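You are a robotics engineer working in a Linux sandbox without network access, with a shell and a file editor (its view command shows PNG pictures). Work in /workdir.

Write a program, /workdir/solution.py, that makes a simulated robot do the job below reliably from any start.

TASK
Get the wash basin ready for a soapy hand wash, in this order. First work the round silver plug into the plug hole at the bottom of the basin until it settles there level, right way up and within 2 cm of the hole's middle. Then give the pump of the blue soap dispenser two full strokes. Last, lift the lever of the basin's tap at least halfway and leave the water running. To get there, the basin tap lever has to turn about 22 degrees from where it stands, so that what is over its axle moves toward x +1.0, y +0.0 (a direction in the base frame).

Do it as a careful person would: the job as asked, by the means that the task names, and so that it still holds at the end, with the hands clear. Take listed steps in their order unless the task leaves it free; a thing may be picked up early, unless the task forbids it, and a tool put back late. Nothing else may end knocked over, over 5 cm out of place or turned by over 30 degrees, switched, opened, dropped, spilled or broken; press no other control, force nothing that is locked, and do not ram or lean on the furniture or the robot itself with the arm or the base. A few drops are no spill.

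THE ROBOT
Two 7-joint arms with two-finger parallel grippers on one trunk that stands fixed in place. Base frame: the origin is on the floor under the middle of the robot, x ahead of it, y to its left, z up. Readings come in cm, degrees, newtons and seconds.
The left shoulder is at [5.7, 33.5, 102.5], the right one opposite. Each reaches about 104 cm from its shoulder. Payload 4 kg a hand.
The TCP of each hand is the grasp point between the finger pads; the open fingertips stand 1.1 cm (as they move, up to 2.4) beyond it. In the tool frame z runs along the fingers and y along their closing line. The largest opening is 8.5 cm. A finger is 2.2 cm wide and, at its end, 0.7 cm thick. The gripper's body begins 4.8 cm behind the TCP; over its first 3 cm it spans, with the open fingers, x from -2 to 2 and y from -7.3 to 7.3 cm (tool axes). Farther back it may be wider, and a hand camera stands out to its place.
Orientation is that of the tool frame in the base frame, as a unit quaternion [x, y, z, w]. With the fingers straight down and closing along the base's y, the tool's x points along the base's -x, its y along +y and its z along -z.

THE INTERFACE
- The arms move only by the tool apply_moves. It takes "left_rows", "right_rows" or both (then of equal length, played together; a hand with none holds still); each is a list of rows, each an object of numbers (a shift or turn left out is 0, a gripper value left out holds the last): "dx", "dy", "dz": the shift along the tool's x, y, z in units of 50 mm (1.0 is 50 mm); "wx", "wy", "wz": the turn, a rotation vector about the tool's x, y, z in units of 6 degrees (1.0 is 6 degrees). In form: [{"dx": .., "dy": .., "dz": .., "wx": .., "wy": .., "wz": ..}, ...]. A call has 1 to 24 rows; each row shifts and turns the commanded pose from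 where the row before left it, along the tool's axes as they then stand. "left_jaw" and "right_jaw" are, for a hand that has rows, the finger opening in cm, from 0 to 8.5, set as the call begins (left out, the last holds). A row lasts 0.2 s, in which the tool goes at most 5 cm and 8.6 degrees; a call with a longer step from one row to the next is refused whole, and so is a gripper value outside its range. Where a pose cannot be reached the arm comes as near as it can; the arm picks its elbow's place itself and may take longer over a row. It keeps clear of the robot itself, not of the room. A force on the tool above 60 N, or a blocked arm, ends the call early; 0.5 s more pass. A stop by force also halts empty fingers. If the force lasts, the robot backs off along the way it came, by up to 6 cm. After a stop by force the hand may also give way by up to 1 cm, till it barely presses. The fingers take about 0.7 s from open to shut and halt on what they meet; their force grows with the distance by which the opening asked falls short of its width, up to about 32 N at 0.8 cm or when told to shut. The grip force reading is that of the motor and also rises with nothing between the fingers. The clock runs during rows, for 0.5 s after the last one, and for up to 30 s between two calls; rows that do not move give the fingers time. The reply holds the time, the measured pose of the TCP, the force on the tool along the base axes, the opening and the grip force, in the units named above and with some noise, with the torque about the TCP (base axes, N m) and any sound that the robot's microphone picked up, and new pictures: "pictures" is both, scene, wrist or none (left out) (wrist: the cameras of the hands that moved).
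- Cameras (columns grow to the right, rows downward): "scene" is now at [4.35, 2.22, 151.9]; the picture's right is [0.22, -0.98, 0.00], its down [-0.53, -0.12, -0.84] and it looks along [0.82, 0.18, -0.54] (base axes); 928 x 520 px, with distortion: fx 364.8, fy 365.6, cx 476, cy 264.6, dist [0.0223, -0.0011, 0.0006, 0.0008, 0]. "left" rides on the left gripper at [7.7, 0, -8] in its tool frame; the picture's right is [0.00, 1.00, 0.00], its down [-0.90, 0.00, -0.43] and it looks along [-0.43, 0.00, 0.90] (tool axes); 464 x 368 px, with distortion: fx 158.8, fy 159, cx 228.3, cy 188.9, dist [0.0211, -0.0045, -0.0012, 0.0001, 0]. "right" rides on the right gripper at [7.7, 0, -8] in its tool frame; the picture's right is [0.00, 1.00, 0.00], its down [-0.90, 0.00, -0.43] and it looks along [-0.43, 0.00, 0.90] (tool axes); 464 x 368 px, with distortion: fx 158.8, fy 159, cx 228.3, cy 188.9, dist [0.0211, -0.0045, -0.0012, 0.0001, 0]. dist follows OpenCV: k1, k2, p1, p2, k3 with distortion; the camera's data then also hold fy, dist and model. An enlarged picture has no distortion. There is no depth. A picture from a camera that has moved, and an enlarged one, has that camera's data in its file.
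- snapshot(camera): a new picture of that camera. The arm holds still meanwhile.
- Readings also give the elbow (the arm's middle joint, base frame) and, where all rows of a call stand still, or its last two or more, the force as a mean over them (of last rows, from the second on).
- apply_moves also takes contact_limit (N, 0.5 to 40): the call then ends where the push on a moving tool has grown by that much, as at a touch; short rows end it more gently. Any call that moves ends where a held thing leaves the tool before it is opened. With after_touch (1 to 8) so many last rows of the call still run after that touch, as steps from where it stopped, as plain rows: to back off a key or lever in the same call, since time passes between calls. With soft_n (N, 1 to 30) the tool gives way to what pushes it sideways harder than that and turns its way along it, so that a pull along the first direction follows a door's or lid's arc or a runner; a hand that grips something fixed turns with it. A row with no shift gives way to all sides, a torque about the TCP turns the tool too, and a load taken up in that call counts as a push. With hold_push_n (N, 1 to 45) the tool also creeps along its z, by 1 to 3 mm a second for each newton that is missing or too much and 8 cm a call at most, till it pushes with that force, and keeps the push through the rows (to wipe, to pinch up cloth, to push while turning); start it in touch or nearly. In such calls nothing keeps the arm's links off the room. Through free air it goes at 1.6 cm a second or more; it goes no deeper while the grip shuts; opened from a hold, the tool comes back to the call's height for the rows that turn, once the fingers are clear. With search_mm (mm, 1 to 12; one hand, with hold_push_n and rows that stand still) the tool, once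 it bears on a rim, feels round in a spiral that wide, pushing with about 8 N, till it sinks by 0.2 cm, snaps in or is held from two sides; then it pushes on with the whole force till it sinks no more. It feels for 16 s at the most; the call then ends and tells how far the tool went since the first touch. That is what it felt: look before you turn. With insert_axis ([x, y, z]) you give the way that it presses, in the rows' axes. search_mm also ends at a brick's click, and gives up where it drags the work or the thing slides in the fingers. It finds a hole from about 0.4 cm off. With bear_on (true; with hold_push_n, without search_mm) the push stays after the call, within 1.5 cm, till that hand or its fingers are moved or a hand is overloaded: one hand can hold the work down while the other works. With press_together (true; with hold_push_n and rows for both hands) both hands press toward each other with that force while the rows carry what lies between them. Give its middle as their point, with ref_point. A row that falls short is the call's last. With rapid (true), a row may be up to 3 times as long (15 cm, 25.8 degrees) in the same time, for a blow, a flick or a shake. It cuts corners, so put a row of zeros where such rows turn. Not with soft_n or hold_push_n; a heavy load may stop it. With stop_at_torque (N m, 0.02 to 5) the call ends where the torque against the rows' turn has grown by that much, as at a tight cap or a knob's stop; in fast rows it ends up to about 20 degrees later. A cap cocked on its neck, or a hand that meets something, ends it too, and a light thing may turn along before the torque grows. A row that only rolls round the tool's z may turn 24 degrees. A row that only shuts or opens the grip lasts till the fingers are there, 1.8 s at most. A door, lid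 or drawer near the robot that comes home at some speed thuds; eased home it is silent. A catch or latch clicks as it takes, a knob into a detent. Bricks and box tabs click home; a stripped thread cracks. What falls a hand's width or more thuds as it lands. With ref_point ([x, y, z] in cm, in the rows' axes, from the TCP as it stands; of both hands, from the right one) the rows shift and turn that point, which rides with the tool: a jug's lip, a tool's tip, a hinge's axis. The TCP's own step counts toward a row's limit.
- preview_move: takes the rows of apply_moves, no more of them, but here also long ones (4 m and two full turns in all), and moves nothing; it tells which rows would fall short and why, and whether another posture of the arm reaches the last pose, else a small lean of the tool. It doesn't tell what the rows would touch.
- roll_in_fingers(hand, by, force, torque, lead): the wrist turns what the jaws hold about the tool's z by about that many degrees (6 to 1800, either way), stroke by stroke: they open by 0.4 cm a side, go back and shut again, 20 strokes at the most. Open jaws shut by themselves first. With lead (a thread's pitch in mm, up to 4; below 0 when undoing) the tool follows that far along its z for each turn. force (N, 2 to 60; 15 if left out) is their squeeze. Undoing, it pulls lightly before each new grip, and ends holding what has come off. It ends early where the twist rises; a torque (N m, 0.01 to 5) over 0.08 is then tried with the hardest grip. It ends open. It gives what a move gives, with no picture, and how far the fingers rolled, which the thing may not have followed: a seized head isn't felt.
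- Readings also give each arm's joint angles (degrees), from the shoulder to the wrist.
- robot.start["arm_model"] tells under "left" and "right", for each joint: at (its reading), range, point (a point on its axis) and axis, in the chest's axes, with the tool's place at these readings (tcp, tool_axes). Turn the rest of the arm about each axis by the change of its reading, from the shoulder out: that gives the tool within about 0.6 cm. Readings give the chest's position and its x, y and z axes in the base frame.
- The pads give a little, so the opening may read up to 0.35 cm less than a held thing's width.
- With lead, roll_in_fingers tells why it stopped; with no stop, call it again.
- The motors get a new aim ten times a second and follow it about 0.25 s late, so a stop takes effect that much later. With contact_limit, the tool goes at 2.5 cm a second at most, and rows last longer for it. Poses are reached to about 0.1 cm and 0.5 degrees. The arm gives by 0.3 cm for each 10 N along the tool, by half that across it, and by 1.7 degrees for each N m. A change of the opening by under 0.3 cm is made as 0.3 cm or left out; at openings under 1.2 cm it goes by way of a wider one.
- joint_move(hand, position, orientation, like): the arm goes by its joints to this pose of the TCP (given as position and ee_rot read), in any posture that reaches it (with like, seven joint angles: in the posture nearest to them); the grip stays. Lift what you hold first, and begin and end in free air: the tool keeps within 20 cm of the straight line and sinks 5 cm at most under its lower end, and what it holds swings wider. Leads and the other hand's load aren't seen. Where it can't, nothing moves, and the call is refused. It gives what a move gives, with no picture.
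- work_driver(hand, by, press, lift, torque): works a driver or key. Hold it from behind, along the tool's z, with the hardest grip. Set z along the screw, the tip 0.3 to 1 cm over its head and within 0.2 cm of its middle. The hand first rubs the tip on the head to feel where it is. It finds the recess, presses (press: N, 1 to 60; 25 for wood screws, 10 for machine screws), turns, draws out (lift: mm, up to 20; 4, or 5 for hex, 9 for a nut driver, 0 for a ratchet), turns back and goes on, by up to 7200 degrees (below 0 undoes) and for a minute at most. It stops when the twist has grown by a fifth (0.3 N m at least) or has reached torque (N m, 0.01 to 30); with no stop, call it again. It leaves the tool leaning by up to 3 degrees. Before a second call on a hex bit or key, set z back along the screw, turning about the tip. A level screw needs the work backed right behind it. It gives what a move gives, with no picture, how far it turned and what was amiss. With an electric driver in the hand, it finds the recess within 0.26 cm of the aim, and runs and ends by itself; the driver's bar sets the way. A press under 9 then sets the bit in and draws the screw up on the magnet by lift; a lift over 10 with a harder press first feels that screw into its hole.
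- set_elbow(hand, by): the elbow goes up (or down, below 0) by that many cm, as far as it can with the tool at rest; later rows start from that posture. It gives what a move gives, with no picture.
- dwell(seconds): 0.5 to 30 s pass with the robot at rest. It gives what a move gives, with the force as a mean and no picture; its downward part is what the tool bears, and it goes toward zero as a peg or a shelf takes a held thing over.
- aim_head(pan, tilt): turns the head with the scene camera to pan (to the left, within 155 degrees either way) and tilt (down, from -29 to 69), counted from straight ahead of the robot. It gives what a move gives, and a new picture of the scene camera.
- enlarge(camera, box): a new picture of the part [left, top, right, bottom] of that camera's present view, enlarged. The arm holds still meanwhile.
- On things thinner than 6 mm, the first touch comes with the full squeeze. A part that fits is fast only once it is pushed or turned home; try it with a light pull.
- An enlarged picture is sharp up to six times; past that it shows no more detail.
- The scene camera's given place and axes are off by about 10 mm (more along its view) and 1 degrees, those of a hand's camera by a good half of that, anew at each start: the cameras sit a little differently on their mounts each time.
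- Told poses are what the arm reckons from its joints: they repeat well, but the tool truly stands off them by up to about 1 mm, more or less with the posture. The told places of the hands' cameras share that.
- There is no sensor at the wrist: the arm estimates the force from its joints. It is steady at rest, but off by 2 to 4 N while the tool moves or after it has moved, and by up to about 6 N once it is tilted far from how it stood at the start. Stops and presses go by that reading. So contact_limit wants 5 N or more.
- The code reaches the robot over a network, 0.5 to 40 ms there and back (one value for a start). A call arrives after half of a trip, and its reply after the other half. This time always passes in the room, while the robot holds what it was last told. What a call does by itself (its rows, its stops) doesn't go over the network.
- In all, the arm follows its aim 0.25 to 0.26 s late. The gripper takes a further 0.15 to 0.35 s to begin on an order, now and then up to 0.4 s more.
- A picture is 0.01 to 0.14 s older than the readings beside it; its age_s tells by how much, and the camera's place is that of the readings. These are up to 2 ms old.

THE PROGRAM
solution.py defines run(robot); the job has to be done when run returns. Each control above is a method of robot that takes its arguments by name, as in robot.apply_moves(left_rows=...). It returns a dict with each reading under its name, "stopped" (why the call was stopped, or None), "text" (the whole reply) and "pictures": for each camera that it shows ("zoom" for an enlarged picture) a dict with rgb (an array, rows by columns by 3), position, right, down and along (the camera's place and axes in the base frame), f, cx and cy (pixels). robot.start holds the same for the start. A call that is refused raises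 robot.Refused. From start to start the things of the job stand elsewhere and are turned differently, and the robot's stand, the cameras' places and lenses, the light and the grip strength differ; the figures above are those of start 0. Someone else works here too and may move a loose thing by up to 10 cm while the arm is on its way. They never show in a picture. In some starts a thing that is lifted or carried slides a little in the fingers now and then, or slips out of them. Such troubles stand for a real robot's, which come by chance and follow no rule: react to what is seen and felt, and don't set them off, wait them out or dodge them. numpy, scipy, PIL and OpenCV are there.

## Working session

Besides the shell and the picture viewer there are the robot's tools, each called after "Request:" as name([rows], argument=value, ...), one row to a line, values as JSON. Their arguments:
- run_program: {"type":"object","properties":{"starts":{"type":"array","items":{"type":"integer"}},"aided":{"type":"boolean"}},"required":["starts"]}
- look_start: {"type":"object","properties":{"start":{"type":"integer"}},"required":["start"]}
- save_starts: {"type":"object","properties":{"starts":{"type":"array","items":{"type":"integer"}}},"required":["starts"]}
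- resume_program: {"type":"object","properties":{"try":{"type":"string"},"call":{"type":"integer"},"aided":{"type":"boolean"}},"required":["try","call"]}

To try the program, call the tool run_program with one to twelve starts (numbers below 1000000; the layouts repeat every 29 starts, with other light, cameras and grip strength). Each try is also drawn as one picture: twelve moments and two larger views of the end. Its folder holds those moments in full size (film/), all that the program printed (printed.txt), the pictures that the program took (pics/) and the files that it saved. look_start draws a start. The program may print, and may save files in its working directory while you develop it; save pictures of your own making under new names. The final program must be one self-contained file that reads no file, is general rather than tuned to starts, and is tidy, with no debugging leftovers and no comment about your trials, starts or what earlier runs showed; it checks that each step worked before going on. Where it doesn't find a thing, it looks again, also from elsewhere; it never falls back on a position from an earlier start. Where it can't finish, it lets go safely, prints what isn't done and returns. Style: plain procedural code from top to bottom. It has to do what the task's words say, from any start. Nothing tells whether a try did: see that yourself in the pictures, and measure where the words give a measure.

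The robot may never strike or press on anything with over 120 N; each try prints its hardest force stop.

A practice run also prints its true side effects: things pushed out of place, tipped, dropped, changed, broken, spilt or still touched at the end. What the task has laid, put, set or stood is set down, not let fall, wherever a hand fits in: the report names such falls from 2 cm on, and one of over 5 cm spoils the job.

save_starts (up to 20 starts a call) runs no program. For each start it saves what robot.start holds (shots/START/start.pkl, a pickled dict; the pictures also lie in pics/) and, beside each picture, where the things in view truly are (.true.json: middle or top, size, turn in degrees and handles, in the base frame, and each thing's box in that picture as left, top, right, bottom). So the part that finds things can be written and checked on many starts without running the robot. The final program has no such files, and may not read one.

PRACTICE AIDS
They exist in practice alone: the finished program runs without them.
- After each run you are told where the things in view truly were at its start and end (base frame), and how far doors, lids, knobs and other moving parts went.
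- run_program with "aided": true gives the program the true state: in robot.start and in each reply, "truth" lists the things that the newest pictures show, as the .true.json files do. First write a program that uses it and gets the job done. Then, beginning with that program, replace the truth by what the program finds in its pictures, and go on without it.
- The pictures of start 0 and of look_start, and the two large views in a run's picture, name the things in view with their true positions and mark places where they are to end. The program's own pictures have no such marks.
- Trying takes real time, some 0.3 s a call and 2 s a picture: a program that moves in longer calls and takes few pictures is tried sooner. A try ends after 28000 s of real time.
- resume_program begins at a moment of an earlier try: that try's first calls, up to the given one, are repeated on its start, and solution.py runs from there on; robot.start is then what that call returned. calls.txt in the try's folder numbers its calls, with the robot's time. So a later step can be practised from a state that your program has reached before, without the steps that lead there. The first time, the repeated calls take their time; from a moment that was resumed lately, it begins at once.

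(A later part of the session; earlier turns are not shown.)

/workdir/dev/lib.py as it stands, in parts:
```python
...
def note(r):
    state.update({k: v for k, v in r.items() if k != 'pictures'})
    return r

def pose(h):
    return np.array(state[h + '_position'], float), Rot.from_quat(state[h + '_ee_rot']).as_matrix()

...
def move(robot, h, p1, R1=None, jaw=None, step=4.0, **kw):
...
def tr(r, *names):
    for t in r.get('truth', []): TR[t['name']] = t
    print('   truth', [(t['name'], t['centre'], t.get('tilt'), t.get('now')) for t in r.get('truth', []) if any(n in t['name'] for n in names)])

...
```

```bash
cd /workdir && cat dev/main.py
```

```text
"""Gets a wash basin ready: seats the plug, pumps the soap twice and opens the tap.

Lengths are in cm and angles in degrees, in the base frame. Things are found by laying a
picture onto the level at which they stand and matching their outlines there.
"""
import cv2
import numpy as np
from scipy.ndimage import map_coordinates
from scipy.spatial.transform import Rotation

UP = np.array([0.0, 0.0, 1.0])

# The washstand's build: heights over the floor, and offsets from the plug hole.
COUNTER = 88.0
HOLE_RING = 75.0
BASIN_HALF_AXES = (23.7, 28.0)
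BASIN_MIDDLE = np.array([-1.7, 0.0, 13.7])
TAP_AXLE = np.array([16.2, -1.0, 19.9])
MIRROR_LEDGE = 25.0
COUNTER_HALF_WIDTH = 49.0

# The plug, the pump and the lever.
CAP_RADIUS = 2.65
CAP_OVER_FOOT = 1.85
HOLE_DEPTH = 0.5
SEATED_TOP = 76.6
PUMP_TOP = 106.3
PUMP_TRAVEL = 1.4
LEVER_GRIP = np.array([-5.7, 0.0, 1.5])

# The hand: points in the tool frame. PAD_EDGES outline one pad of the open fingers.
SHOULDER = {'left': np.array([6.0, 33.0, 102.5]), 'right': np.array([6.0, -33.0, 102.5])}
WRIST = np.array([0.0, 0.0, -32.0])
CAMERA = np.array([7.7, 0.0, -8.0])
SHUT_TIP = np.array([-1.1, 0.0, 2.4])
GRIPPING_TIP = np.array([-1.1, 0.0, 1.95])
PAD_EDGES = [((0.87, 4.5, 1.13), (0.87, 4.98, 1.13)), ((0.57, 4.25, 1.13), (-0.2, 4.25, 1.13)),
             ((-1.05, 4.25, 0.0), (-1.05, 4.25, -2.3)), ((0.87, 5.08, 1.03), (0.87, 5.08, 0.58)),
             ((-1.05, 4.35, -2.6), (-1.05, 4.55, -2.6))]

readings = {}
mounts = {}


# ---------------------------------------------------------------- pictures

def camera_axes(pic):
    return np.array([pic['right'], pic['down'], pic['along']], float)


def project(pic, points):
    """The pixels at which a picture shows points of the base frame."""
    q = (np.asarray(points, float) - pic['position']) @ camera_axes(pic).T
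    depth = np.maximum(q[..., 2], 1e-3)
    x, y = q[..., 0] / depth, q[..., 1] / depth
    k1, k2, p1, p2, k3 = pic.get('dist', np.zeros(5))
    r2 = np.minimum(x * x + y * y, 5)
    gain = 1 + r2 * (k1 + r2 * (k2 + r2 * k3))
    u = x * gain + 2 * p1 * x * y + p2 * (r2 + 2 * x * x)
    v = y * gain + 2 * p2 * x * y + p1 * (r2 + 2 * y * y)
    pixels = np.stack([pic['f'] * u + pic['cx'], pic.get('fy', pic['f']) * v + pic['cy']], -1)
    return np.clip(pixels, -1e4, 1e4)


def on_level(pic, pixel, height):
    """Where the ray through a pixel meets a level."""
    lens = np.array([[pic['f'], 0, pic['cx']], [0, pic.get('fy', pic['f']), pic['cy']], [0, 0, 1]])
    distortion = np.asarray(pic.get('dist', np.zeros(5)), float)
    x, y = cv2.undistortPoints(np.array([[pixel]], float), lens, distortion).ravel()
    ray = np.array([x, y, 1]) @ camera_axes(pic)
    return pic['position'] + ray * (height - pic['position'][2]) / min(ray[2], -1e-3)


def remount(pic, mount):
    """A picture with its camera shifted and turned along the camera's own axes."""
    axes = camera_axes(pic)
    right, down, along = Rotation.from_rotvec(mount[3:], degrees=True).as_matrix() @ axes
    return dict(pic, position=pic['position'] + mount[:3] @ axes, right=right, down=down, along=along)


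def level_grid(centre, reach, step):
    nx, ny = (np.broadcast_to(reach, 2) / step).astype(int)
    return centre + step * np.stack(np.mgrid[-nx:nx + 1, -ny:ny + 1, :1], -1)[:, :, 0]


def top_view(pic, grid):
    """Brightness, warmth and greenness of what a picture shows at the points of a grid."""
    r, g, b = np.moveaxis(np.log(cv2.GaussianBlur(np.float32(pic['rgb']), (0, 0), 0.8) + 12), -1, 0)
    tones = np.dstack([(r + g + b) / 3, 2 * (r - b), 2 * (g - (r + b) / 2)])
    pixels = np.float32(project(pic, grid))
    return cv2.remap(tones, pixels[..., 0], pixels[..., 1], cv2.INTER_LINEAR, borderValue=(np.nan,) * 3)


def edges(view, faint):
    """Edges as complex numbers: twice the direction of the normal, and a strength of up to 1."""
    dx, dy = (np.nan_to_num(d) for d in np.gradient(view, axis=(0, 1)))
    slope = dx + 1j * dy
    return (slope ** 2).sum(-1) / ((np.abs(slope) ** 2).sum(-1) + faint ** 2)


def ellipse(a, b=None, count=120):
    """Points and normals of an outline, as complex numbers x + iy."""
    b = a if b is None else b
    t = np.arange(count) * 2 * np.pi / count
    return a * np.cos(t) + 1j * b * np.sin(t), b * np.cos(t) + 1j * a * np.sin(t)


def mean_along(field, points, step, weights=1.0):
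    """For each place of a grid, the weighted mean of a field at the points set round that place."""
    half = int(np.abs(points).max() / step) + 2
    kernel = np.zeros((2 * half + 1, 2 * half + 1), complex)
    x, y = points.real / step + half, points.imag / step + half
    for i in (x.astype(int), x.astype(int) + 1):
        for j in (y.astype(int), y.astype(int) + 1):
            np.add.at(kernel, (i, j), weights * (1 - abs(x - i)) * (1 - abs(y - j)) / len(points))
    field = np.nan_to_num(field)
    return sum(cv2.filter2D(np.float32(part(field)), -1, np.float32(part(kernel)), borderType=cv2.BORDER_CONSTANT)
               for part in (np.real, np.imag))


def match(field, outline, step):
    """For each place of a grid, how well edges run along an outline set there (1 at best)."""
    points, normals = outline
    return mean_along(field, points, step, (normals / np.abs(normals)) ** 2)


def best_place(grid, score, centre, reach):
    score = np.where((np.abs(grid - centre)[..., :2] <= reach).all(-1), score, -1)
    index = np.unravel_index(score.argmax(), score.shape)
    return grid[index], float(score[index])


# ---------------------------------------------------------------- finding things

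def find_basin(pic):
    """The plug hole's rough place, from the white oval in the warm-coloured counter."""
    step, (a, b) = 0.5, BASIN_HALF_AXES
    centre, reach = np.array([80, 0, HOLE_RING + BASIN_MIDDLE[2]]), np.array([35, 80])
    grid = level_grid(centre, reach + 30, step)
    view = top_view(pic, grid)
    outside, *inside = (mean_along(view[..., 1], ellipse(a + d, b + d, 360)[0], step) for d in (1.5, -1.5, -8, -16))
    score = match(edges(view, 0.03), ellipse(a, b, 360), step) + outside - np.mean(inside, 0)
    middle, score = best_place(grid, score, centre, reach)
    print(' basin', middle, round(score, 2))
    return middle - BASIN_MIDDLE if score > 0.6 else None


def find_hole(pic, near, reach):
    """The middle of the plug hole's ring."""
    step = 0.05
    grid = level_grid(near, reach + 3, step)
    field = edges(top_view(pic, grid), 0.02)
    score = match(field, ellipse(2.89), step) + 0.5 * match(field, ellipse(2.18), step)
    hole, score = best_place(grid, score, near, reach)
    print(' hole', hole.round(2), round(score, 2))
    return hole if score > 0.65 else None


def in_basin(hole, points, margin=0.0):
    offset = (points - hole - BASIN_MIDDLE)[..., :2] / np.add(BASIN_HALF_AXES, margin)
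    return (offset ** 2).sum(-1) < 1


def on_counter(hole, points):
    x, y = points[..., 0] - hole[0], points[..., 1] - hole[1]
    return (x > -25) & (x < MIRROR_LEDGE + 3) & (abs(y) < COUNTER_HALF_WIDTH + 3) & ~in_basin(hole, points, -1)


def match_plug(pic, foot, reach, step, hole=None):
    """The best place for the foot of an upright plug, and its score; with hole, on the counter only.

    The cap shows a round rim, and its low cone shines in rays that cross every smaller circle.
    """
    cap = foot + CAP_OVER_FOOT * UP
    grid = level_grid(cap, np.add(reach, 3), step)
    field = edges(top_view(pic, grid), 0.015)
    rays = -np.mean([match(field, ellipse(r), step) for r in (0.9, 1.4, 1.9)], 0)
    score = match(field, ellipse(CAP_RADIUS), step) + 0.5 * rays
    cap, score = best_place(grid, score if hole is None else score * on_counter(hole, grid), cap, reach)
    return cap - CAP_OVER_FOOT * UP, score


def find_dispenser(pic, hole):
    """The pump's rough place, over the largest patch of blue liquid on the counter."""
    r, g, b = np.moveaxis(cv2.GaussianBlur(np.float32(pic['rgb']), (0, 0), 0.8) + 6, -1, 0)
    _, _, stats, middles = cv2.connectedComponentsWithStats(np.uint8((b > 1.65 * r) & (b > 1.12 * g) & (b > 45)))
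    pump, largest = None, 6.0
    for pixels, middle in zip(stats[1:, cv2.CC_STAT_AREA], middles[1:]):
        liquid = on_level(pic, middle, COUNTER + 6)
        area = pixels * ((liquid - pic['position']) @ pic['along'] / pic['f']) ** 2
        if area > largest and on_counter(hole, liquid - [2, 0, 0]):
            pump, largest = np.r_[liquid[:2], PUMP_TOP], area
    print(' dispenser', pump, round(largest))
    return pump


def find_pump(pic, near, reach):
    """The middle of the pump's round white head, which stands over the bottle's collar."""
    step = 0.05
    grid = level_grid(near, reach + 2, step)
    view = top_view(pic, grid)
    head = match(edges(view, 0.015), ellipse(1.18), step)
    middle, rim, outside = (mean_along(view[..., 0] - 0.7 * view[..., 1], ellipse(r)[0], step) for r in (0.4, 0.9, 1.6))
    points, normals = ellipse(1.42)
    front = (points / complex(*(pic['position'] - near)[:2])).real > 0
    collar = match(edges(top_view(pic, grid - 4.4 * UP), 0.03), (points[front], normals[front]), step)
    score = head + np.minimum((middle + rim) / 2 - outside, 0.5) + 0.6 * collar
    pump, score = best_place(grid, score, near, reach)
    print(' pump', pump.round(2), round(score, 2))
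    return pump if score > 1.15 else None


def find_shut_lever(pic, near):
    """The tap's axle, from the outline of the lever and its cap when they lie flat."""
    step, reach, over_axle = 0.08, 2.0, 1.8 * UP
    grid = level_grid(near + over_axle, reach + 8, step)
    field = edges(top_view(pic, grid), 0.03)
    length = np.linspace(-6.6, -3.3, 30)
    sides = match(field, (np.r_[length + 1j, length - 1j], np.full(60, 1j)), step)
    end = match(field, (-6.75 + 1j * np.linspace(-0.8, 0.8, 16), np.ones(16)), step)
    points, normals = ellipse(1.7)
    cap = match(field, (points - 0.6, normals), step)
    place, score = best_place(grid, sides + 0.5 * end + 0.5 * cap, near, reach)
    print(' lever', place.round(2), round(score, 2))
    return place - over_axle if score > 1.1 else None


def fit_mount(pic, tcp, axes):
    """How a hand camera truly sits, from the outline of the open black fingers before a pale ground."""
    grey = cv2.resize(cv2.GaussianBlur(np.float32(pic['rgb']).mean(-1), (0, 0), 0.7), None, fx=3, fy=3)
    light, dark = np.percentile(grey, (60, 8))
    finger = np.uint8(grey < dark + 0.6 * (light - dark))
    distance = (cv2.distanceTransform(1 - finger, cv2.DIST_L2, 5) - cv2.distanceTransform(finger, cv2.DIST_L2, 5)) / 3
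    pad = np.concatenate([np.linspace(a, b, 8) for a, b in PAD_EDGES])
    pads = tcp + np.concatenate([pad, pad * [1, -1, 1]]) @ axes.T

    def misses(mount, points=pads):
        return map_coordinates(distance, (project(remount(pic, mount), points) * 3 + 1).T[::-1], order=1, mode='nearest').T

    shifts = np.mgrid[-1.6:1.65:0.1, -1.6:1.65:0.1, -1.6:1.65:0.2].reshape(3, -1).T
    rough = misses(np.zeros(6), pads - (shifts @ camera_axes(pic))[:, None])
    mount = np.r_[shifts[np.minimum(abs(rough), 5).sum(1).argmin()], 0, 0, 0]
    for _ in range(12):
        miss = misses(mount)
        slopes = np.array([misses(mount + d) - misses(mount - d) for d in 0.02 * np.eye(6)]) / 0.04
        weighted = slopes / (1 + miss ** 2)
        mount -= np.linalg.solve(weighted @ slopes.T + 12 * np.eye(6), weighted @ miss + 12 * mount)
    print(' mount', mount.round(2), np.abs(misses(mount)).mean().round(2))
    return mount if np.abs(misses(mount)).mean() < 1.2 else None


# ---------------------------------------------------------------- moving and looking

def tool(tilt, heading=0.0):
    """Tool axes with the fingers leaning forward from straight down, and the camera on top."""
    return Rotation.from_euler('ZY', [heading, -tilt], degrees=True).as_matrix() @ np.diag([1.0, -1.0, -1.0])


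def bearing(hand, point):
    """The heading from a hand's shoulder to a point, and the level unit vector of that heading."""
    x, y, _ = point - SHOULDER[hand]
    return np.degrees(np.arctan2(y, x)), np.array([x, y, 0]) / np.hypot(x, y)


def keep(reply):
    readings.update(reply)
    return reply


def pose(hand):
    return np.array(readings[hand + '_position'], float), Rotation.from_quat(readings[hand + '_ee_rot']).as_matrix()


def tip(hand):
    tcp, axes = pose(hand)
    return tcp + axes @ SHUT_TIP


def gap(hand):
    return readings[hand + '_finger_gap']


def row(axes, shift, turn=(0, 0, 0)):
    """A row for a shift in the base frame and a turn about the tool's axes."""
    values = [*(axes.T @ shift / 5), *(np.divide(turn, 6))]
    return dict(zip(('dx', 'dy', 'dz', 'wx', 'wy', 'wz'), map(float, values)))


def play(robot, hand, rows, jaw=None, **options):
    """Plays rows on one hand; False if they were stopped."""
    if jaw is not None:
        options[hand + '_jaw'] = jaw
    stopped = keep(robot.apply_moves(**{hand + '_rows': rows}, **options))['stopped']
    if stopped and 'contact_limit' not in options: print(' STOP', stopped[:90], pose(hand)[0])
    return not stopped


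def move(robot, hand, target, target_axes=None, jaw=None, step=4.0, **options):
    """Goes straight to a pose and comes to rest there; False if it was stopped on the way."""
    tcp, axes = pose(hand)
    turn = np.zeros(3) if target_axes is None else Rotation.from_matrix(axes.T @ target_axes).as_rotvec(degrees=True)
    count = int(max(np.linalg.norm(target - tcp) / step, np.linalg.norm(turn) / 7)) + 1
    rows = [row(axes @ Rotation.from_rotvec(turn * i / count, degrees=True).as_matrix(), (target - tcp) / count, turn / count)
            for i in range(count)] + [{}] * 2
    return all(play(robot, hand, rows[i:i + 24], jaw, **options) for i in range(0, len(rows), 24))


def shift(robot, hand, by, **options):
    return move(robot, hand, pose(hand)[0] + by, **options)


def set_jaw(robot, hand, opening):
    play(robot, hand, [{}] * 5, opening)


def rest_place(hand):
    return np.array([38, 38 if hand == 'left' else -38, 115.0])


def park(robot, hand):
    """Draws a hand up and back to where it is clear of the washstand and of the head's view."""
    tcp = pose(hand)[0]
    if tcp[0] > 50:
        move(robot, hand, np.array([tcp[0] - 9, tcp[1], max(tcp[2] + 2, 104)]))
    move(robot, hand, rest_place(hand), tool(35))


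def look(robot, camera):
    pic = robot.snapshot(camera=camera)['pictures'][camera]
    return remount(pic, mounts.get(camera, np.zeros(6)))


def look_closely(robot, camera, pic, point, radius):
    """An enlarged picture round a point of a camera's present view, or that view if the point is out of it."""
    size = np.array(pic['rgb'].shape[1::-1])
    half = pic['f'] * radius / max((point - pic['position']) @ pic['along'], 1)
    low, high = (np.clip(project(pic, point) + d, 0, size).astype(int) for d in (-half, half))
    if (high - low).min() < 16:
        return pic
    zoom = robot.enlarge(camera=camera, box=[*map(int, low), *map(int, high)])['pictures']['zoom']
    return remount(zoom, mounts.get(camera, np.zeros(6)))


def hover_over_basin(robot, hand, hole, height, aside=0.0):
    heading, ahead = bearing(hand, hole)
    return move(robot, hand, hole - height / 2 * ahead + [0, aside, height], tool(42, heading), jaw=8.5)


def calibrate(robot, hand, hole):
    """Holds the open fingers before the white basin to learn how their camera sits; returns the view there."""
    hover_over_basin(robot, hand, hole, 28)
    for height, aside in ((16, 0), (18, 4), (20, -4)):
        hover_over_basin(robot, hand, hole, height, aside)
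        mounts.pop(hand, None)
        pic = look(robot, hand)
        mount = fit_mount(look_closely(robot, hand, pic, pose(hand)[0], 6.5), *pose(hand))
        if mount is not None:
            mounts[hand] = mount
            return remount(pic, mount)
    return None


# ---------------------------------------------------------------- the survey

def survey(robot):
    """Clears the head's view and returns a picture of the washstand with the hole's place in it."""
    for hand in ('right', 'left'):
        keep(robot.joint_move(hand=hand, position=rest_place(hand).tolist(), like=[0, -10, 0, 105, 0, 50, 0],
                              orientation=Rotation.from_matrix(tool(35)).as_quat().tolist()))
    for pan, tilt in ((0, 38), (-30, 42), (30, 42)):
        pic = keep(robot.aim_head(pan=pan, tilt=tilt))['pictures']['scene']
        hole = find_basin(pic)
        if hole is not None:
            return pic, hole
    return None, None


def spot_plug(robot, pic, hole):
    """The plug's foot as the head sees it, looking at one side of the counter after the other."""
    for side in (1, -1):
        middle = np.array([hole[0] + 5, hole[1] + 34 * side, COUNTER])
        foot, score = match_plug(look_closely(robot, 'scene', pic, middle, 22), middle, (28, 22), 0.15, hole)
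        print(' spot', foot.round(1), round(score, 2))
        if score > 0.6:
            return foot
    return None


def measure_hole(robot, hand, rough):
    pic = calibrate(robot, hand, rough)
    if pic is None:
        return None
    for height, aside in ((16, 0), (22, 4), (26, -4)):
        hole = find_hole(pic, rough, 9)
        if hole is not None:
            return hole
        hover_over_basin(robot, hand, rough, height, aside)
        pic = look(robot, hand)
    return None


# ---------------------------------------------------------------- the plug

def grip_pose(hand, hole, foot):
    """Tilt, heading and TCP for gripping the cap, with the wrist in reach and the camera clear of the mirror's ledge."""
    heading = bearing(hand, foot)[0] if foot[2] < COUNTER - 2 else 0.0
    for tilt in range(42, 59):
        axes = tool(tilt, heading)
        slope = np.tan(np.radians(tilt))
        lowest = foot + tool(90, heading)[:, 2] * 0.65 * (slope - 1 / slope) + 0.3 * UP
        tcp = lowest - axes @ GRIPPING_TIP
        in_reach = np.linalg.norm(tcp + axes @ WRIST + 3 * UP - SHOULDER[hand]) < 71
        if in_reach and (tcp + axes @ CAMERA)[0] < hole[0] + MIRROR_LEDGE - 3.2:
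            break
    return tilt, heading, tcp


def holds_plug(hand):
    return 4.8 < gap(hand) < 5.8


def pick_plug(robot, hand, hole, foot):
    """Closes in on the plug, looking after every step, and lifts it.

    Returns the tool's tilt and the plug's foot in the tool frame, or None if it isn't there.
    """
    counter = hole if foot[2] > COUNTER - 2 else None
    stands = [(-8, 0, 11), (-2, 0, 4), (0, 0, 0)]
    stage, blind = 0, 0
    for _ in range(14):
        tilt, heading, tcp = grip_pose(hand, hole, foot)
        axes = tool(tilt, heading)
        opening = 6.5 if counter is not None and in_basin(hole, foot, 5) else 7.0
        if stage < 2:
            move(robot, hand, tcp + stands[stage] + np.multiply((-4, -3, 4), blind), axes, jaw=opening)
        else:
            move(robot, hand, tcp + 2.2 * UP, axes)
            move(robot, hand, tcp, axes, step=0.4, contact_limit=6)
        seen, score = match_plug(look(robot, hand), foot, (15, 12, 2)[stage], 0.08, counter)
        print(' plug', stage, tilt, seen.round(2), round(score, 2), (pose(hand)[0] - tcp).round(2))
        still = score > 0.55 and np.linalg.norm(seen - foot) < (20, 1.5, 0.6)[stage]
        if stage == 2:
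            if still and pose(hand)[0][2] < tcp[2] + 1.0:
                set_jaw(robot, hand, 0)
                if holds_plug(hand):
                    held = axes.T @ (seen - pose(hand)[0]) * [1, 0, 1]
                    shift(robot, hand, 3.3 * UP - [0.5, 0, 0], step=2)
                    return tilt, held
                set_jaw(robot, hand, opening)
            shift(robot, hand, 4 * UP - [1, 0, 0])
        if score > 0.55:
            foot, stage, blind = seen, stage + 1 if still and stage < 2 else 1, 0
        elif blind == 2:
            return None
        else:
            stage, blind = 0, blind + (stage == 0)
    return None


def lower_plug(robot, hand, hole, tilt, held):
    """Carries the held plug low into the basin, stands it in the hole and lets go."""
    heading, ahead = bearing(hand, hole)
    axes = tool(min(tilt, 46), heading)
    seat = hole - HOLE_DEPTH * UP
    side = np.sign(pose(hand)[0][1] - hole[1])
    way = [hole + [-5, 14 * side, 18.8], hole - 5 * ahead + [0, 3 * side, 8.5]] if pose(hand)[0][2] > COUNTER else []
    for place in way + [seat - axes @ held + 2.5 * UP]:
        if not move(robot, hand, place, axes) or not holds_plug(hand):
            return
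    pic = look(robot, hand)
    expected = pose(hand)[0] + axes @ held
    foot, score = max((match_plug(pic, expected + dz * UP, 2, 0.05) for dz in np.arange(-0.9, 1, 0.15)), key=lambda m: m[1])
    print(' held', (foot - expected).round(2), round(score, 2), gap(hand))
    foot = foot if score > 0.4 else expected
    shift(robot, hand, (seat - foot) * [1, 1, 0] - UP)
    shift(robot, hand, -3 * UP, step=0.3, contact_limit=6)
    print(' down', (pose(hand)[0] + axes @ held - seat).round(2))


def see_plug_in_basin(robot, hand, hole):
    """Lets go, draws back and looks for the plug at the bottom of the basin."""
    heading, ahead = bearing(hand, hole)
    set_jaw(robot, hand, 7)
    shift(robot, hand, 3 * UP - 2 * ahead, step=2)
    move(robot, hand, hole - 5 * ahead + 7 * UP, tool(42, heading))
    pic = look(robot, hand)
    foot, score = max((match_plug(pic, hole + dz * UP, 8, 0.08) for dz in (-HOLE_DEPTH, 0)), key=lambda m: m[1])
    print(' in basin', (foot - hole).round(2), round(score, 2))
    return foot if score > 0.55 else None


def press_plug(robot, hand, hole, foot):
    """Presses on the middle of the cap with shut fingers; True once the cap is down at its seated height."""
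    axes = tool(42, bearing(hand, hole)[0])
    above = np.r_[foot[:2], SEATED_TOP + 2] - axes @ SHUT_TIP
    move(robot, hand, above + UP, axes, jaw=0)
    for force in (14, 24, 34):
        move(robot, hand, above, axes)
        shift(robot, hand, -6 * UP, step=0.3, contact_limit=force)
        print(' press', force, tip(hand).round(2))
        if abs(tip(hand)[2] - SEATED_TOP) < 0.2:
            break
    seated = abs(tip(hand)[2] - SEATED_TOP) < 0.25
    move(robot, hand, above + UP, axes)
    return seated


def seat_plug(robot, hand, hole, foot):
    for _ in range(5):
        grip = None if foot is None else pick_plug(robot, hand, hole, foot)
        if grip is None:
            return False
        lower_plug(robot, hand, hole, *grip)
        foot = see_plug_in_basin(robot, hand, hole)
        if foot is not None and np.linalg.norm((foot - hole)[:2]) < 1.2:
            seated = press_plug(robot, hand, hole, foot)
            foot = see_plug_in_basin(robot, hand, hole)
            if seated and foot is not None and np.linalg.norm((foot - hole)[:2]) < 1.2:
                hover_over_basin(robot, hand, hole, 28)
                return True
    return False


# ---------------------------------------------------------------- the soap

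def aim_at_pump(robot, hand, hole, pump):
    """Brings the fingertips over the pump's head, looking after every step; returns its place."""
    stands = [(14, 3.5), (4, 2.5), (0, 1.5)]
    stage, blind = 0, 0
    for _ in range(12):
        heading, ahead = bearing(hand, pump)
        axes = tool(68, heading)
        back, height = stands[stage]
        move(robot, hand, pump - axes @ SHUT_TIP - (back + 5 * blind) * ahead + (height + 2 * blind) * UP, axes,
             jaw=4.5 if stage else 8.5)
        pic = look(robot, hand)
        near = find_dispenser(pic, hole) if stage == 0 else pump
        seen = None if near is None else find_pump(look_closely(robot, hand, pic, near - 2 * UP, 6), near, 2.5)
        if seen is None:
            if blind == 2:
                return None
            stage, blind = 0, blind + (stage == 0)
        elif stage == 2 and np.linalg.norm(seen - pump) < 1:
            return seen
        else:
            pump, stage, blind = seen, min(stage + 1, 2), 0
    return None


def stroke_pump(robot, hand, pump):
    """Feels for the pump's top, presses until the force shows its end and lets it rise; returns the way it went."""
    heading, ahead = bearing(hand, pump)
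    axes = tool(68, heading)
    set_jaw(robot, hand, 0)
    move(robot, hand, pump - axes @ SHUT_TIP + UP, axes)
    touched = not shift(robot, hand, -2.2 * UP, step=0.3, contact_limit=5)
    top = tip(hand)
    print(' touch', touched, (top - pump).round(2))
    if not touched or abs(top[2] - PUMP_TOP) > 0.6:
        shift(robot, hand, 3 * UP)
        return 0.0
    # The arm yields by several cm under this load, so the rows reach far beyond the pump's travel.
    rise = 9.0
    rows = [row(axes, (-11 * UP - 0.5 * ahead) / 16)] * 16 + [row(axes, rise / 3 * UP)] * 3 + [{}] * 3
    play(robot, hand, rows, contact_limit=40, after_touch=6)
    depth = top[2] + rise - tip(hand)[2]
    print(' stroke', round(depth, 2), [l[:18] for l in readings['text'].split('\n') if l.startswith('a touch')], readings['stopped'])
    move(robot, hand, pump - axes @ SHUT_TIP + 2.5 * UP, axes)
    return depth


def pump_soap(robot, hand, hole, pump):
    strokes = 0
    for _ in range(5):
        pump = aim_at_pump(robot, hand, hole, pump)
        if pump is None:
            break
        strokes += stroke_pump(robot, hand, pump) > 0.95 * PUMP_TRAVEL
        if strokes == 2:
            shift(robot, hand, -14 * bearing(hand, pump)[1] + UP)
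            break
    return strokes == 2


# ---------------------------------------------------------------- the tap

def lift_lever(robot, hand, axle):
    """Pinches the lever's end and swings it up about the axle; returns the angle that the grip went through."""
    axes = tool(70)
    grip = axle + LEVER_GRIP - 1.2 * axes[:, 2] + 0.3 * UP
    move(robot, hand, grip + [-2, 0, 2], axes, jaw=4.5)
    move(robot, hand, grip, axes, step=0.5, contact_limit=6)
    set_jaw(robot, hand, 0)
    start, angle = pose(hand)[0] - axle, 0.0
    print(' pinch', gap(hand), (pose(hand)[0] - grip).round(2))
    for aim in (8, 16, 22, 26, 28, 28, 28):
        if not 1.6 < gap(hand) < 2.6 or angle > 23:
            break
        swing = Rotation.from_euler('y', aim, degrees=True).as_matrix()
        move(robot, hand, axle + swing @ start, tool(70 - aim / 2))
        now = pose(hand)[0] - axle
        angle = np.degrees(np.arctan2(now[2], -now[0]) - np.arctan2(start[2], -start[0]))
        print(' swing', aim, round(angle, 1), readings[hand + '_ft_force'])
    held = 1.6 < gap(hand) < 2.6
    set_jaw(robot, hand, 4.5)
    shift(robot, hand, -5 * pose(hand)[1][:, 2])
    return angle if held else 0.0


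def open_tap(robot, hand, hole):
    axle, lifted = hole + TAP_AXLE, False
    for attempt in range(5):
        move(robot, hand, axle + LEVER_GRIP + [-10 - attempt, 0, 4 + attempt], tool(70), jaw=8.5)
        shut = find_shut_lever(look(robot, hand), axle)
        if shut is not None:
            axle = shut
            lifted = lift_lever(robot, hand, axle) > 18
        elif lifted:
            return True
    return False


# ---------------------------------------------------------------- the job

def do_job(robot):
    """Takes the steps in their order; returns how many of them are done."""
    scene, rough = survey(robot)
    if rough is None:
        return 0
    foot = spot_plug(robot, scene, rough)
    pump = find_dispenser(scene, rough)
    hand = 'left' if rough[1] + foot[1] > 0 else 'right'
    hole = measure_hole(robot, hand, rough)
    if hole is None:
        return 0
    hover_over_basin(robot, hand, hole, 24)
    if not seat_plug(robot, hand, hole, foot + hole - rough):
        return 0

    pump = pump + hole - rough
    if hand != 'right':
        park(robot, hand)
        hand = 'right'
        if calibrate(robot, hand, hole) is None:
            return 1
    move(robot, hand, hole + [-10, -8, 32])
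    if not pump_soap(robot, hand, hole, pump):
        return 1

    if hole[1] > 3 and 'left' in mounts:
        park(robot, hand)
        hand = 'left'
    return 3 if open_tap(robot, hand, hole) else 2


def run(robot):
    readings.clear()
    mounts.clear()
    keep(robot.start)
    done = do_job(robot)
    for hand in ('left', 'right'):
        if pose(hand)[0][0] > 50:
            park(robot, hand)
    steps = ['seating the plug', 'two strokes of the soap pump', 'opening the tap']
    print('Not done: ' + ', '.join(steps[done:]) if done < len(steps) else 'The basin is ready.')
```

```bash
cd /workdir && ls runs && cat runs/018_start30/printed.txt && cat runs/018_start30/calls.txt | head -90
```

```text
002_start1
004_start0
005_start0
006_start4
007_start4
008_start4
009_start4
010_start4
011_start2
011_start24
011_start27
011_start8
012_start2
013_start27
014_start27
015_start24
016_start8
017_start1
017_start3
017_start5
018_start30
018_start31
 basin [77.  -2.5 88.7] 0.97
 spot [83.7 42.4 88. ] 0.83
 dispenser [ 96.46262342 -21.71271654 106.3       ] 47
 mount [-0.48  0.1  -0.23 -0.21  0.09  0.1 ] 0.32
 hole [77.15 -4.5  75.  ] 0.89
 plug 0 42 [80.31 39.65 88.  ] 0.97 [-8.03  0.06 11.06]
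 plug 1 42 [80.47 39.57 88.  ] 0.89 [-2.03  0.02  4.01]
 plug 2 42 [80.55 39.89 88.  ] 0.73 [ 0.    0.01 -0.08]
 held [ 0.05 -0.05 -0.9 ] 0.86 5.28
 down [ 0.07 -0.04 -0.03]
 in basin [-0.16  0.   -0.5 ] 1.03
 press 14 [77.09 -4.48 76.17]
 press 24 [77.21 -4.71 76.15]
 press 34 [77.2  -4.52 76.11]
 in basin [ 0.48 -0.08 -0.5 ] 1.0
 plug 0 42 [77.55 -4.74 74.5 ] 0.96 [-8.02  0.   10.94]
 plug 1 42 [77.39 -4.9  74.5 ] 0.94 [-1.96  0.08  4.  ]
 plug 2 42 [77.47 -4.74 74.5 ] 0.83 [ 0.04 -0.06  0.01]
 held [ 0.35 -0.15 -0.9 ] 0.82 5.28
 down [-0.23  0.15 -0.04]
 in basin [-0.32  0.16  0.  ] 1.05
 press 14 [76.86 -4.39 76.14]
 press 24 [77.16 -4.49 76.12]
 press 34 [76.87 -4.42 76.07]
 in basin [ 0.48 -0.16 -0.5 ] 1.0
 plug 0 42 [77.55 -4.74 74.5 ] 0.96 [-7.95  0.03 11.05]
 plug 1 42 [77.55 -4.74 74.5 ] 0.93 [-1.98 -0.    3.87]
 plug 2 42 [77.47 -4.74 74.5 ] 0.81 [-0.08 -0.02  0.09]
 held [ 0.35 -0.15 -0.9 ] 0.83 5.28
 down [-0.31  0.1   0.02]
 in basin [-0.08  0.24 -0.5 ] 1.04
 press 14 [77.12 -4.28 76.17]
 press 24 [77.34 -4.46 76.13]
 press 34 [76.99 -4.21 76.06]
 in basin [ 0.48 -0.16 -0.5 ] 1.0
 plug 0 42 [77.47 -4.82 74.5 ] 0.96 [-8.000e+00  1.000e-02  1.101e+01]
 plug 1 42 [77.39 -4.98 74.5 ] 0.93 [-1.98 -0.05  3.96]
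 plug 2 42 [77.47 -4.74 74.5 ] 0.83 [0.07 0.01 0.05]
 held [ 0.3 -0.2 -0.9] 0.84 5.28
 down [-0.24  0.15 -0.02]
 in basin [-0.24 -0.08 -0.5 ] 1.04
 press 14 [76.94 -4.59 76.18]
 press 24 [77.24 -4.76 76.19]
 press 34 [76.98 -4.62 76.1 ]
 in basin [ 0.48 -0.08 -0.5 ] 0.99
 plug 0 42 [77.55 -4.74 74.5 ] 0.96 [-7.92  0.05 11.  ]
 plug 1 42 [77.63 -4.9  74.5 ] 0.93 [-2.08  0.04  3.95]
 plug 2 42 [77.47 -4.74 74.5 ] 0.89 [ 0.05 -0.03  0.01]
 held [ 0.35 -0.15 -0.75] 0.81 5.28
 down [-0.3   0.07  0.  ]
 in basin [-0.4   0.08  0.  ] 1.06
 press 14 [76.81 -4.43 76.17]
 press 24 [76.96 -4.59 76.1 ]
 press 34 [76.94 -4.48 76.08]
 in basin [ 0.48 -0.16 -0.5 ] 1.0
Not done: seating the plug, two strokes of the soap pump, opening the tap
1 7.5 s joint_move
2 15.6 s joint_move
3 16.7 s aim_head
4 16.8 s enlarge
5 20.3 s apply_moves
6 22.0 s apply_moves
7 22.0 s snapshot
8 22.1 s enlarge
9 24.0 s apply_moves
10 27.1 s apply_moves
11 27.2 s snapshot
12 28.9 s apply_moves
13 28.9 s snapshot
14 30.1 s apply_moves
15 32.3 s apply_moves
16 32.3 s snapshot
17 34.7 s apply_moves
18 36.0 s apply_moves
19 38.6 s apply_moves
20 40.3 s apply_moves
21 41.7 s apply_moves
22 41.7 s snapshot
23 43.2 s apply_moves
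24 45.6 s apply_moves
25 47.7 s apply_moves
26 49.1 s apply_moves
27 50.2 s apply_moves
28 50.2 s snapshot
29 51.7 s apply_moves
30 52.9 s apply_moves
31 56.2 s apply_moves
32 57.3 s apply_moves
33 61.4 s apply_moves
34 62.6 s apply_moves
35 67.2 s apply_moves
36 68.3 s apply_moves
37 70.7 s apply_moves
38 72.0 s apply_moves
39 73.2 s apply_moves
40 73.2 s snapshot
41 74.7 s apply_moves
42 74.7 s snapshot
43 76.4 s apply_moves
44 76.4 s snapshot
45 77.6 s apply_moves
46 79.8 s apply_moves
47 79.8 s snapshot
48 82.0 s apply_moves
49 83.3 s apply_moves
50 84.5 s apply_moves
51 84.5 s snapshot
52 86.0 s apply_moves
53 88.1 s apply_moves
54 90.1 s apply_moves
55 91.4 s apply_moves
56 92.6 s apply_moves
57 92.6 s snapshot
58 94.4 s apply_moves
59 95.5 s apply_moves
60 98.9 s apply_moves
61 100.1 s apply_moves
62 104.3 s apply_moves
63 105.5 s apply_moves
64 110.1 s apply_moves
65 111.2 s apply_moves
66 113.6 s apply_moves
67 114.9 s apply_moves
68 116.1 s apply_moves
69 116.1 s snapshot
70 117.6 s apply_moves
71 117.6 s snapshot
72 119.3 s apply_moves
73 119.3 s snapshot
74 120.6 s apply_moves
75 122.7 s apply_moves
76 122.7 s snapshot
77 124.7 s apply_moves
78 126.0 s apply_moves
79 127.2 s apply_moves
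80 127.2 s snapshot
81 128.7 s apply_moves
82 131.1 s apply_moves
83 133.0 s apply_moves
84 134.4 s apply_moves
85 135.5 s apply_moves
86 135.6 s snapshot
87 137.0 s apply_moves
88 138.2 s apply_moves
89 141.7 s apply_moves
90 142.8 s apply_moves
```

```bash
cd /workdir && cat dev/lib.py; ls dev; cat runs/013_start27/printed.txt; cat runs/013_start27/calls.txt | tail -30; ls runs/018_start30 runs/018_start30/film
```

```text
import numpy as np, cv2
from scipy.spatial.transform import Rotation as Rot

DOWN = np.array([[-1., 0, 0], [0, 1, 0], [0, 0, -1]])
state = {}

def tool(tilt=0., yaw=0., roll=0.):
    """fingers lean forward by tilt, heading yaw, rolled about own z"""
    return Rot.from_euler('z', yaw, degrees=True).as_matrix() @ Rot.from_euler('y', -tilt, degrees=True).as_matrix() @ DOWN @ Rot.from_euler('z', roll, degrees=True).as_matrix()

def note(r):
    state.update({k: v for k, v in r.items() if k != 'pictures'})
    return r

def pose(h):
    return np.array(state[h + '_position'], float), Rot.from_quat(state[h + '_ee_rot']).as_matrix()

def rows_to(p, R, p1, R1, step=4.0, turn=7.0):
    rv = Rot.from_matrix(R.T @ R1).as_rotvec()
    n = max(1, int(np.ceil(max(np.linalg.norm(p1 - p) / step, np.degrees(np.linalg.norm(rv)) / turn))))
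    rows = []
    for i in range(n):
        d = (R @ Rot.from_rotvec(rv * i / n).as_matrix()).T @ (p1 - p) / n / 5
        w = np.degrees(rv) / n / 6
        rows.append(dict(zip(('dx', 'dy', 'dz', 'wx', 'wy', 'wz'), map(float, (*d, *w)))))
    return rows

def move(robot, h, p1, R1=None, jaw=None, step=4.0, **kw):
    p, R = pose(h)
    R1 = R if R1 is None else R1
    p1 = np.array(p1, float)
    rows = rows_to(p, R, p1, R1, step)
    for i in range(0, len(rows), 24):
        a = {h + '_rows': rows[i:i + 24]}
        if jaw is not None: a[h + '_jaw'] = jaw
        r = note(robot.apply_moves(**a, **kw))
        if r['stopped']: break
    q, Q = pose(h)
    print(r['t'], h[0], q.round(2), 'err', (q - p1).round(2), round(np.degrees(Rot.from_matrix(Q.T @ R1).magnitude()), 1), 'F', r[h + '_ft_force'], 'gap', r[h+'_finger_gap'], np.round(r[h+'_joint angles']).astype(int), (r['stopped'] or '')[:18])
    return r

def project(p, X):
    q = (np.asarray(X, float) - p['position']) @ np.array([p['right'], p['down'], p['along']]).T
    return np.array([p['f'] * q[0] / q[2] + p['cx'], p.get('fy', p['f']) * q[1] / q[2] + p['cy']])

def zoom(robot, cam, pic, X, r):
    u, v = project(pic, X)
    h = pic['f'] * r / np.linalg.norm(np.array(X) - pic['position'])
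    H, W = pic['rgb'].shape[:2]
    box = [int(max(0, u - h)), int(max(0, v - h)), int(min(W, u + h)), int(min(H, v + h))]
    z = robot.enlarge(camera=cam, box=box)
    print('zoom', cam, box, {k: (v if k != 'rgb' else v.shape) for k, v in z['pictures']['zoom'].items()})
    return z['pictures']['zoom']

def jm(robot, h, p, R, like):
    r = note(robot.joint_move(hand=h, position=list(map(float, p)), orientation=list(map(float, Rot.from_matrix(R).as_quat())), like=like))
    print(h, 'joint', r[h + '_position'], r[h + '_joint angles'], r['stopped'], r['t'])
    return r

TR = {}
def tr(r, *names):
    for t in r.get('truth', []): TR[t['name']] = t
    print('   truth', [(t['name'], t['centre'], t.get('tilt'), t.get('now')) for t in r.get('truth', []) if any(n in t['name'] for n in names)])

def jaw(robot, h, w, n=4, **kw):
    r = note(robot.apply_moves(**{h + '_rows': [{}] * n, h + '_jaw': w}, **kw))
    print(r['t'], 'jaw', w, r[h + '_finger_gap'], r[h + '_grasp_force'], 'F', r.get(h + '_mean force'), r[h + '_position'], r['stopped'])
    return r

def brief(r, h):
    print('   ', r['t'], r[h+'_position'], r[h+'_ee_rot'], 'F', r[h+'_ft_force'], (r['stopped'] or '')[:60], [l for l in r['text'].split('\n') if not l.startswith(('left','right','chest','head','t:','stopped'))])

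def row(R, d, w=(0, 0, 0)):
    v = R.T @ np.array(d, float) / 5
    return {'dx': float(v[0]), 'dy': float(v[1]), 'dz': float(v[2]), 'wx': w[0] / 6, 'wy': w[1] / 6, 'wz': w[2] / 6}
cal.pkl
data.py
e1.py
e10.py
e2.py
e3.py
e4.py
e5.py
e6.py
e7.py
e8.py
e9.py
geo.py
kin.py
lib.py
main.py
mounts.pkl
see.py
sheet.py
t1.py
t10.py
t2.py
t3.py
t4.py
t5.py
t6.py
t7.py
t8.py
t9.py
44.2 l [73.66  2.25 81.73] err [ 0.03 -0.01 -0.07] 0.2 F [0.8, 3.7, -0.4] gap 7.0 [25 52  1 90  6 -7 -6] 
   truth [('basin plug', [77.3, 0.6, 75.7], 7, None)]
49.0 l [76.45  0.96 80.42] err [-0.01  0.07 -0.05] 0.2 F [-0.1, 3.6, 0.0] gap 0.0 [24 56  0 83  6 -4 -6] 
49.9 jaw 0 0.0 33.8 F [-0.08, 3.58, -0.09] [76.45, 0.97, 80.45] None
51.9 l [76.47  0.87 79.18] err [ 0.01 -0.02  1.21] 0.2 F [1.0, 2.0, 2.6] gap 0.0 [25 57  0 83  6 -5 -6] stopped in row 7 (
tip [77.3   0.48 76.71]
52.8 l [73.61  2.34 81.82] err [-0.02  0.08  0.02] 0.4 F [1.0, 2.3, 0.2] gap 6.33 [25 52  1 90  6 -7 -6] 
   truth [('basin plug', [77.3, 0.6, 75.6], 6, None)]
54.4 l [76.49  0.79 80.49] err [ 0.03 -0.1   0.02] 0.3 F [0.3, 4.0, -0.3] gap 0.0 [24 56  0 83  6 -4 -6] 
55.3 jaw 0 0.0 33.3 F [0.29, 3.95, -0.31] [76.48, 0.8, 80.47] None
57.7 l [76.49  0.87 79.07] err [ 0.03 -0.02  1.1 ] 0.4 F [0.3, 2.8, 0.2] gap 0.0 [25 58  1 83  6 -6 -6] stopped in row 9 (
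tip [77.34  0.47 76.6 ]
58.8 l [73.59  2.24 81.84] err [-0.04 -0.02  0.04] 0.5 F [0.1, 3.6, 0.6] gap 7.05 [26 52  2 90  5 -7 -6] 
   truth [('basin plug', [77.5, 0.5, 75.5], 0, None)]
8 21.3 s enlarge
9 22.5 s apply_moves
10 25.0 s apply_moves
11 26.3 s apply_moves
12 26.4 s enlarge
13 27.3 s apply_moves
14 28.8 s apply_moves
15 30.8 s apply_moves
16 31.5 s apply_moves
17 34.1 s apply_moves
18 35.4 s apply_moves
19 37.1 s apply_moves
20 37.1 s enlarge
21 38.6 s apply_moves
22 40.5 s apply_moves
23 42.5 s apply_moves
24 43.4 s apply_moves
25 43.5 s enlarge
26 44.2 s apply_moves
27 47.8 s dwell
28 49.0 s apply_moves
29 49.9 s apply_moves
30 51.9 s apply_moves
31 52.8 s apply_moves
32 52.9 s enlarge
33 54.4 s apply_moves
34 55.3 s apply_moves
35 57.7 s apply_moves
36 58.8 s apply_moves
37 58.8 s enlarge
runs/018_start30:
calls.txt
film
film.png
pics
printed.txt
solution.py

runs/018_start30/film:
00_0s.png
01_17s.png
02_32s.png
03_52s.png
04_68s.png
05_86s.png
06_110s.png
07_131s.png
08_156s.png
09_186s.png
10_219s.png
11_251s.png
```

```bash
cd /workdir && cat > dev/e11.py <<'EOF'

def run(robot):
    note(robot.start)
    h = 'left'
    print(robot.start['text'][:900])
    p, R = pose(h)
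    T = np.array([-1.1, 0, 2.4])
    for lim, dx in ((5, 0), (10, 0), (14, 0), (10, -1.2), (10, 1.2)):
        move(robot, h, p + [dx, 0, 2], R)
        r = move(robot, h, p + [dx, 0, -2], R, step=0.3, contact_limit=lim, pictures='wrist')
        q, Q = pose(h)
        print('  lim', lim, 'tip', (q + Q @ T).round(2), r['left_grasp_force'])
        tr(r, 'plug')
EOF
cat dev/lib.py dev/e11.py > solution.py
```

```text
(no output)
```

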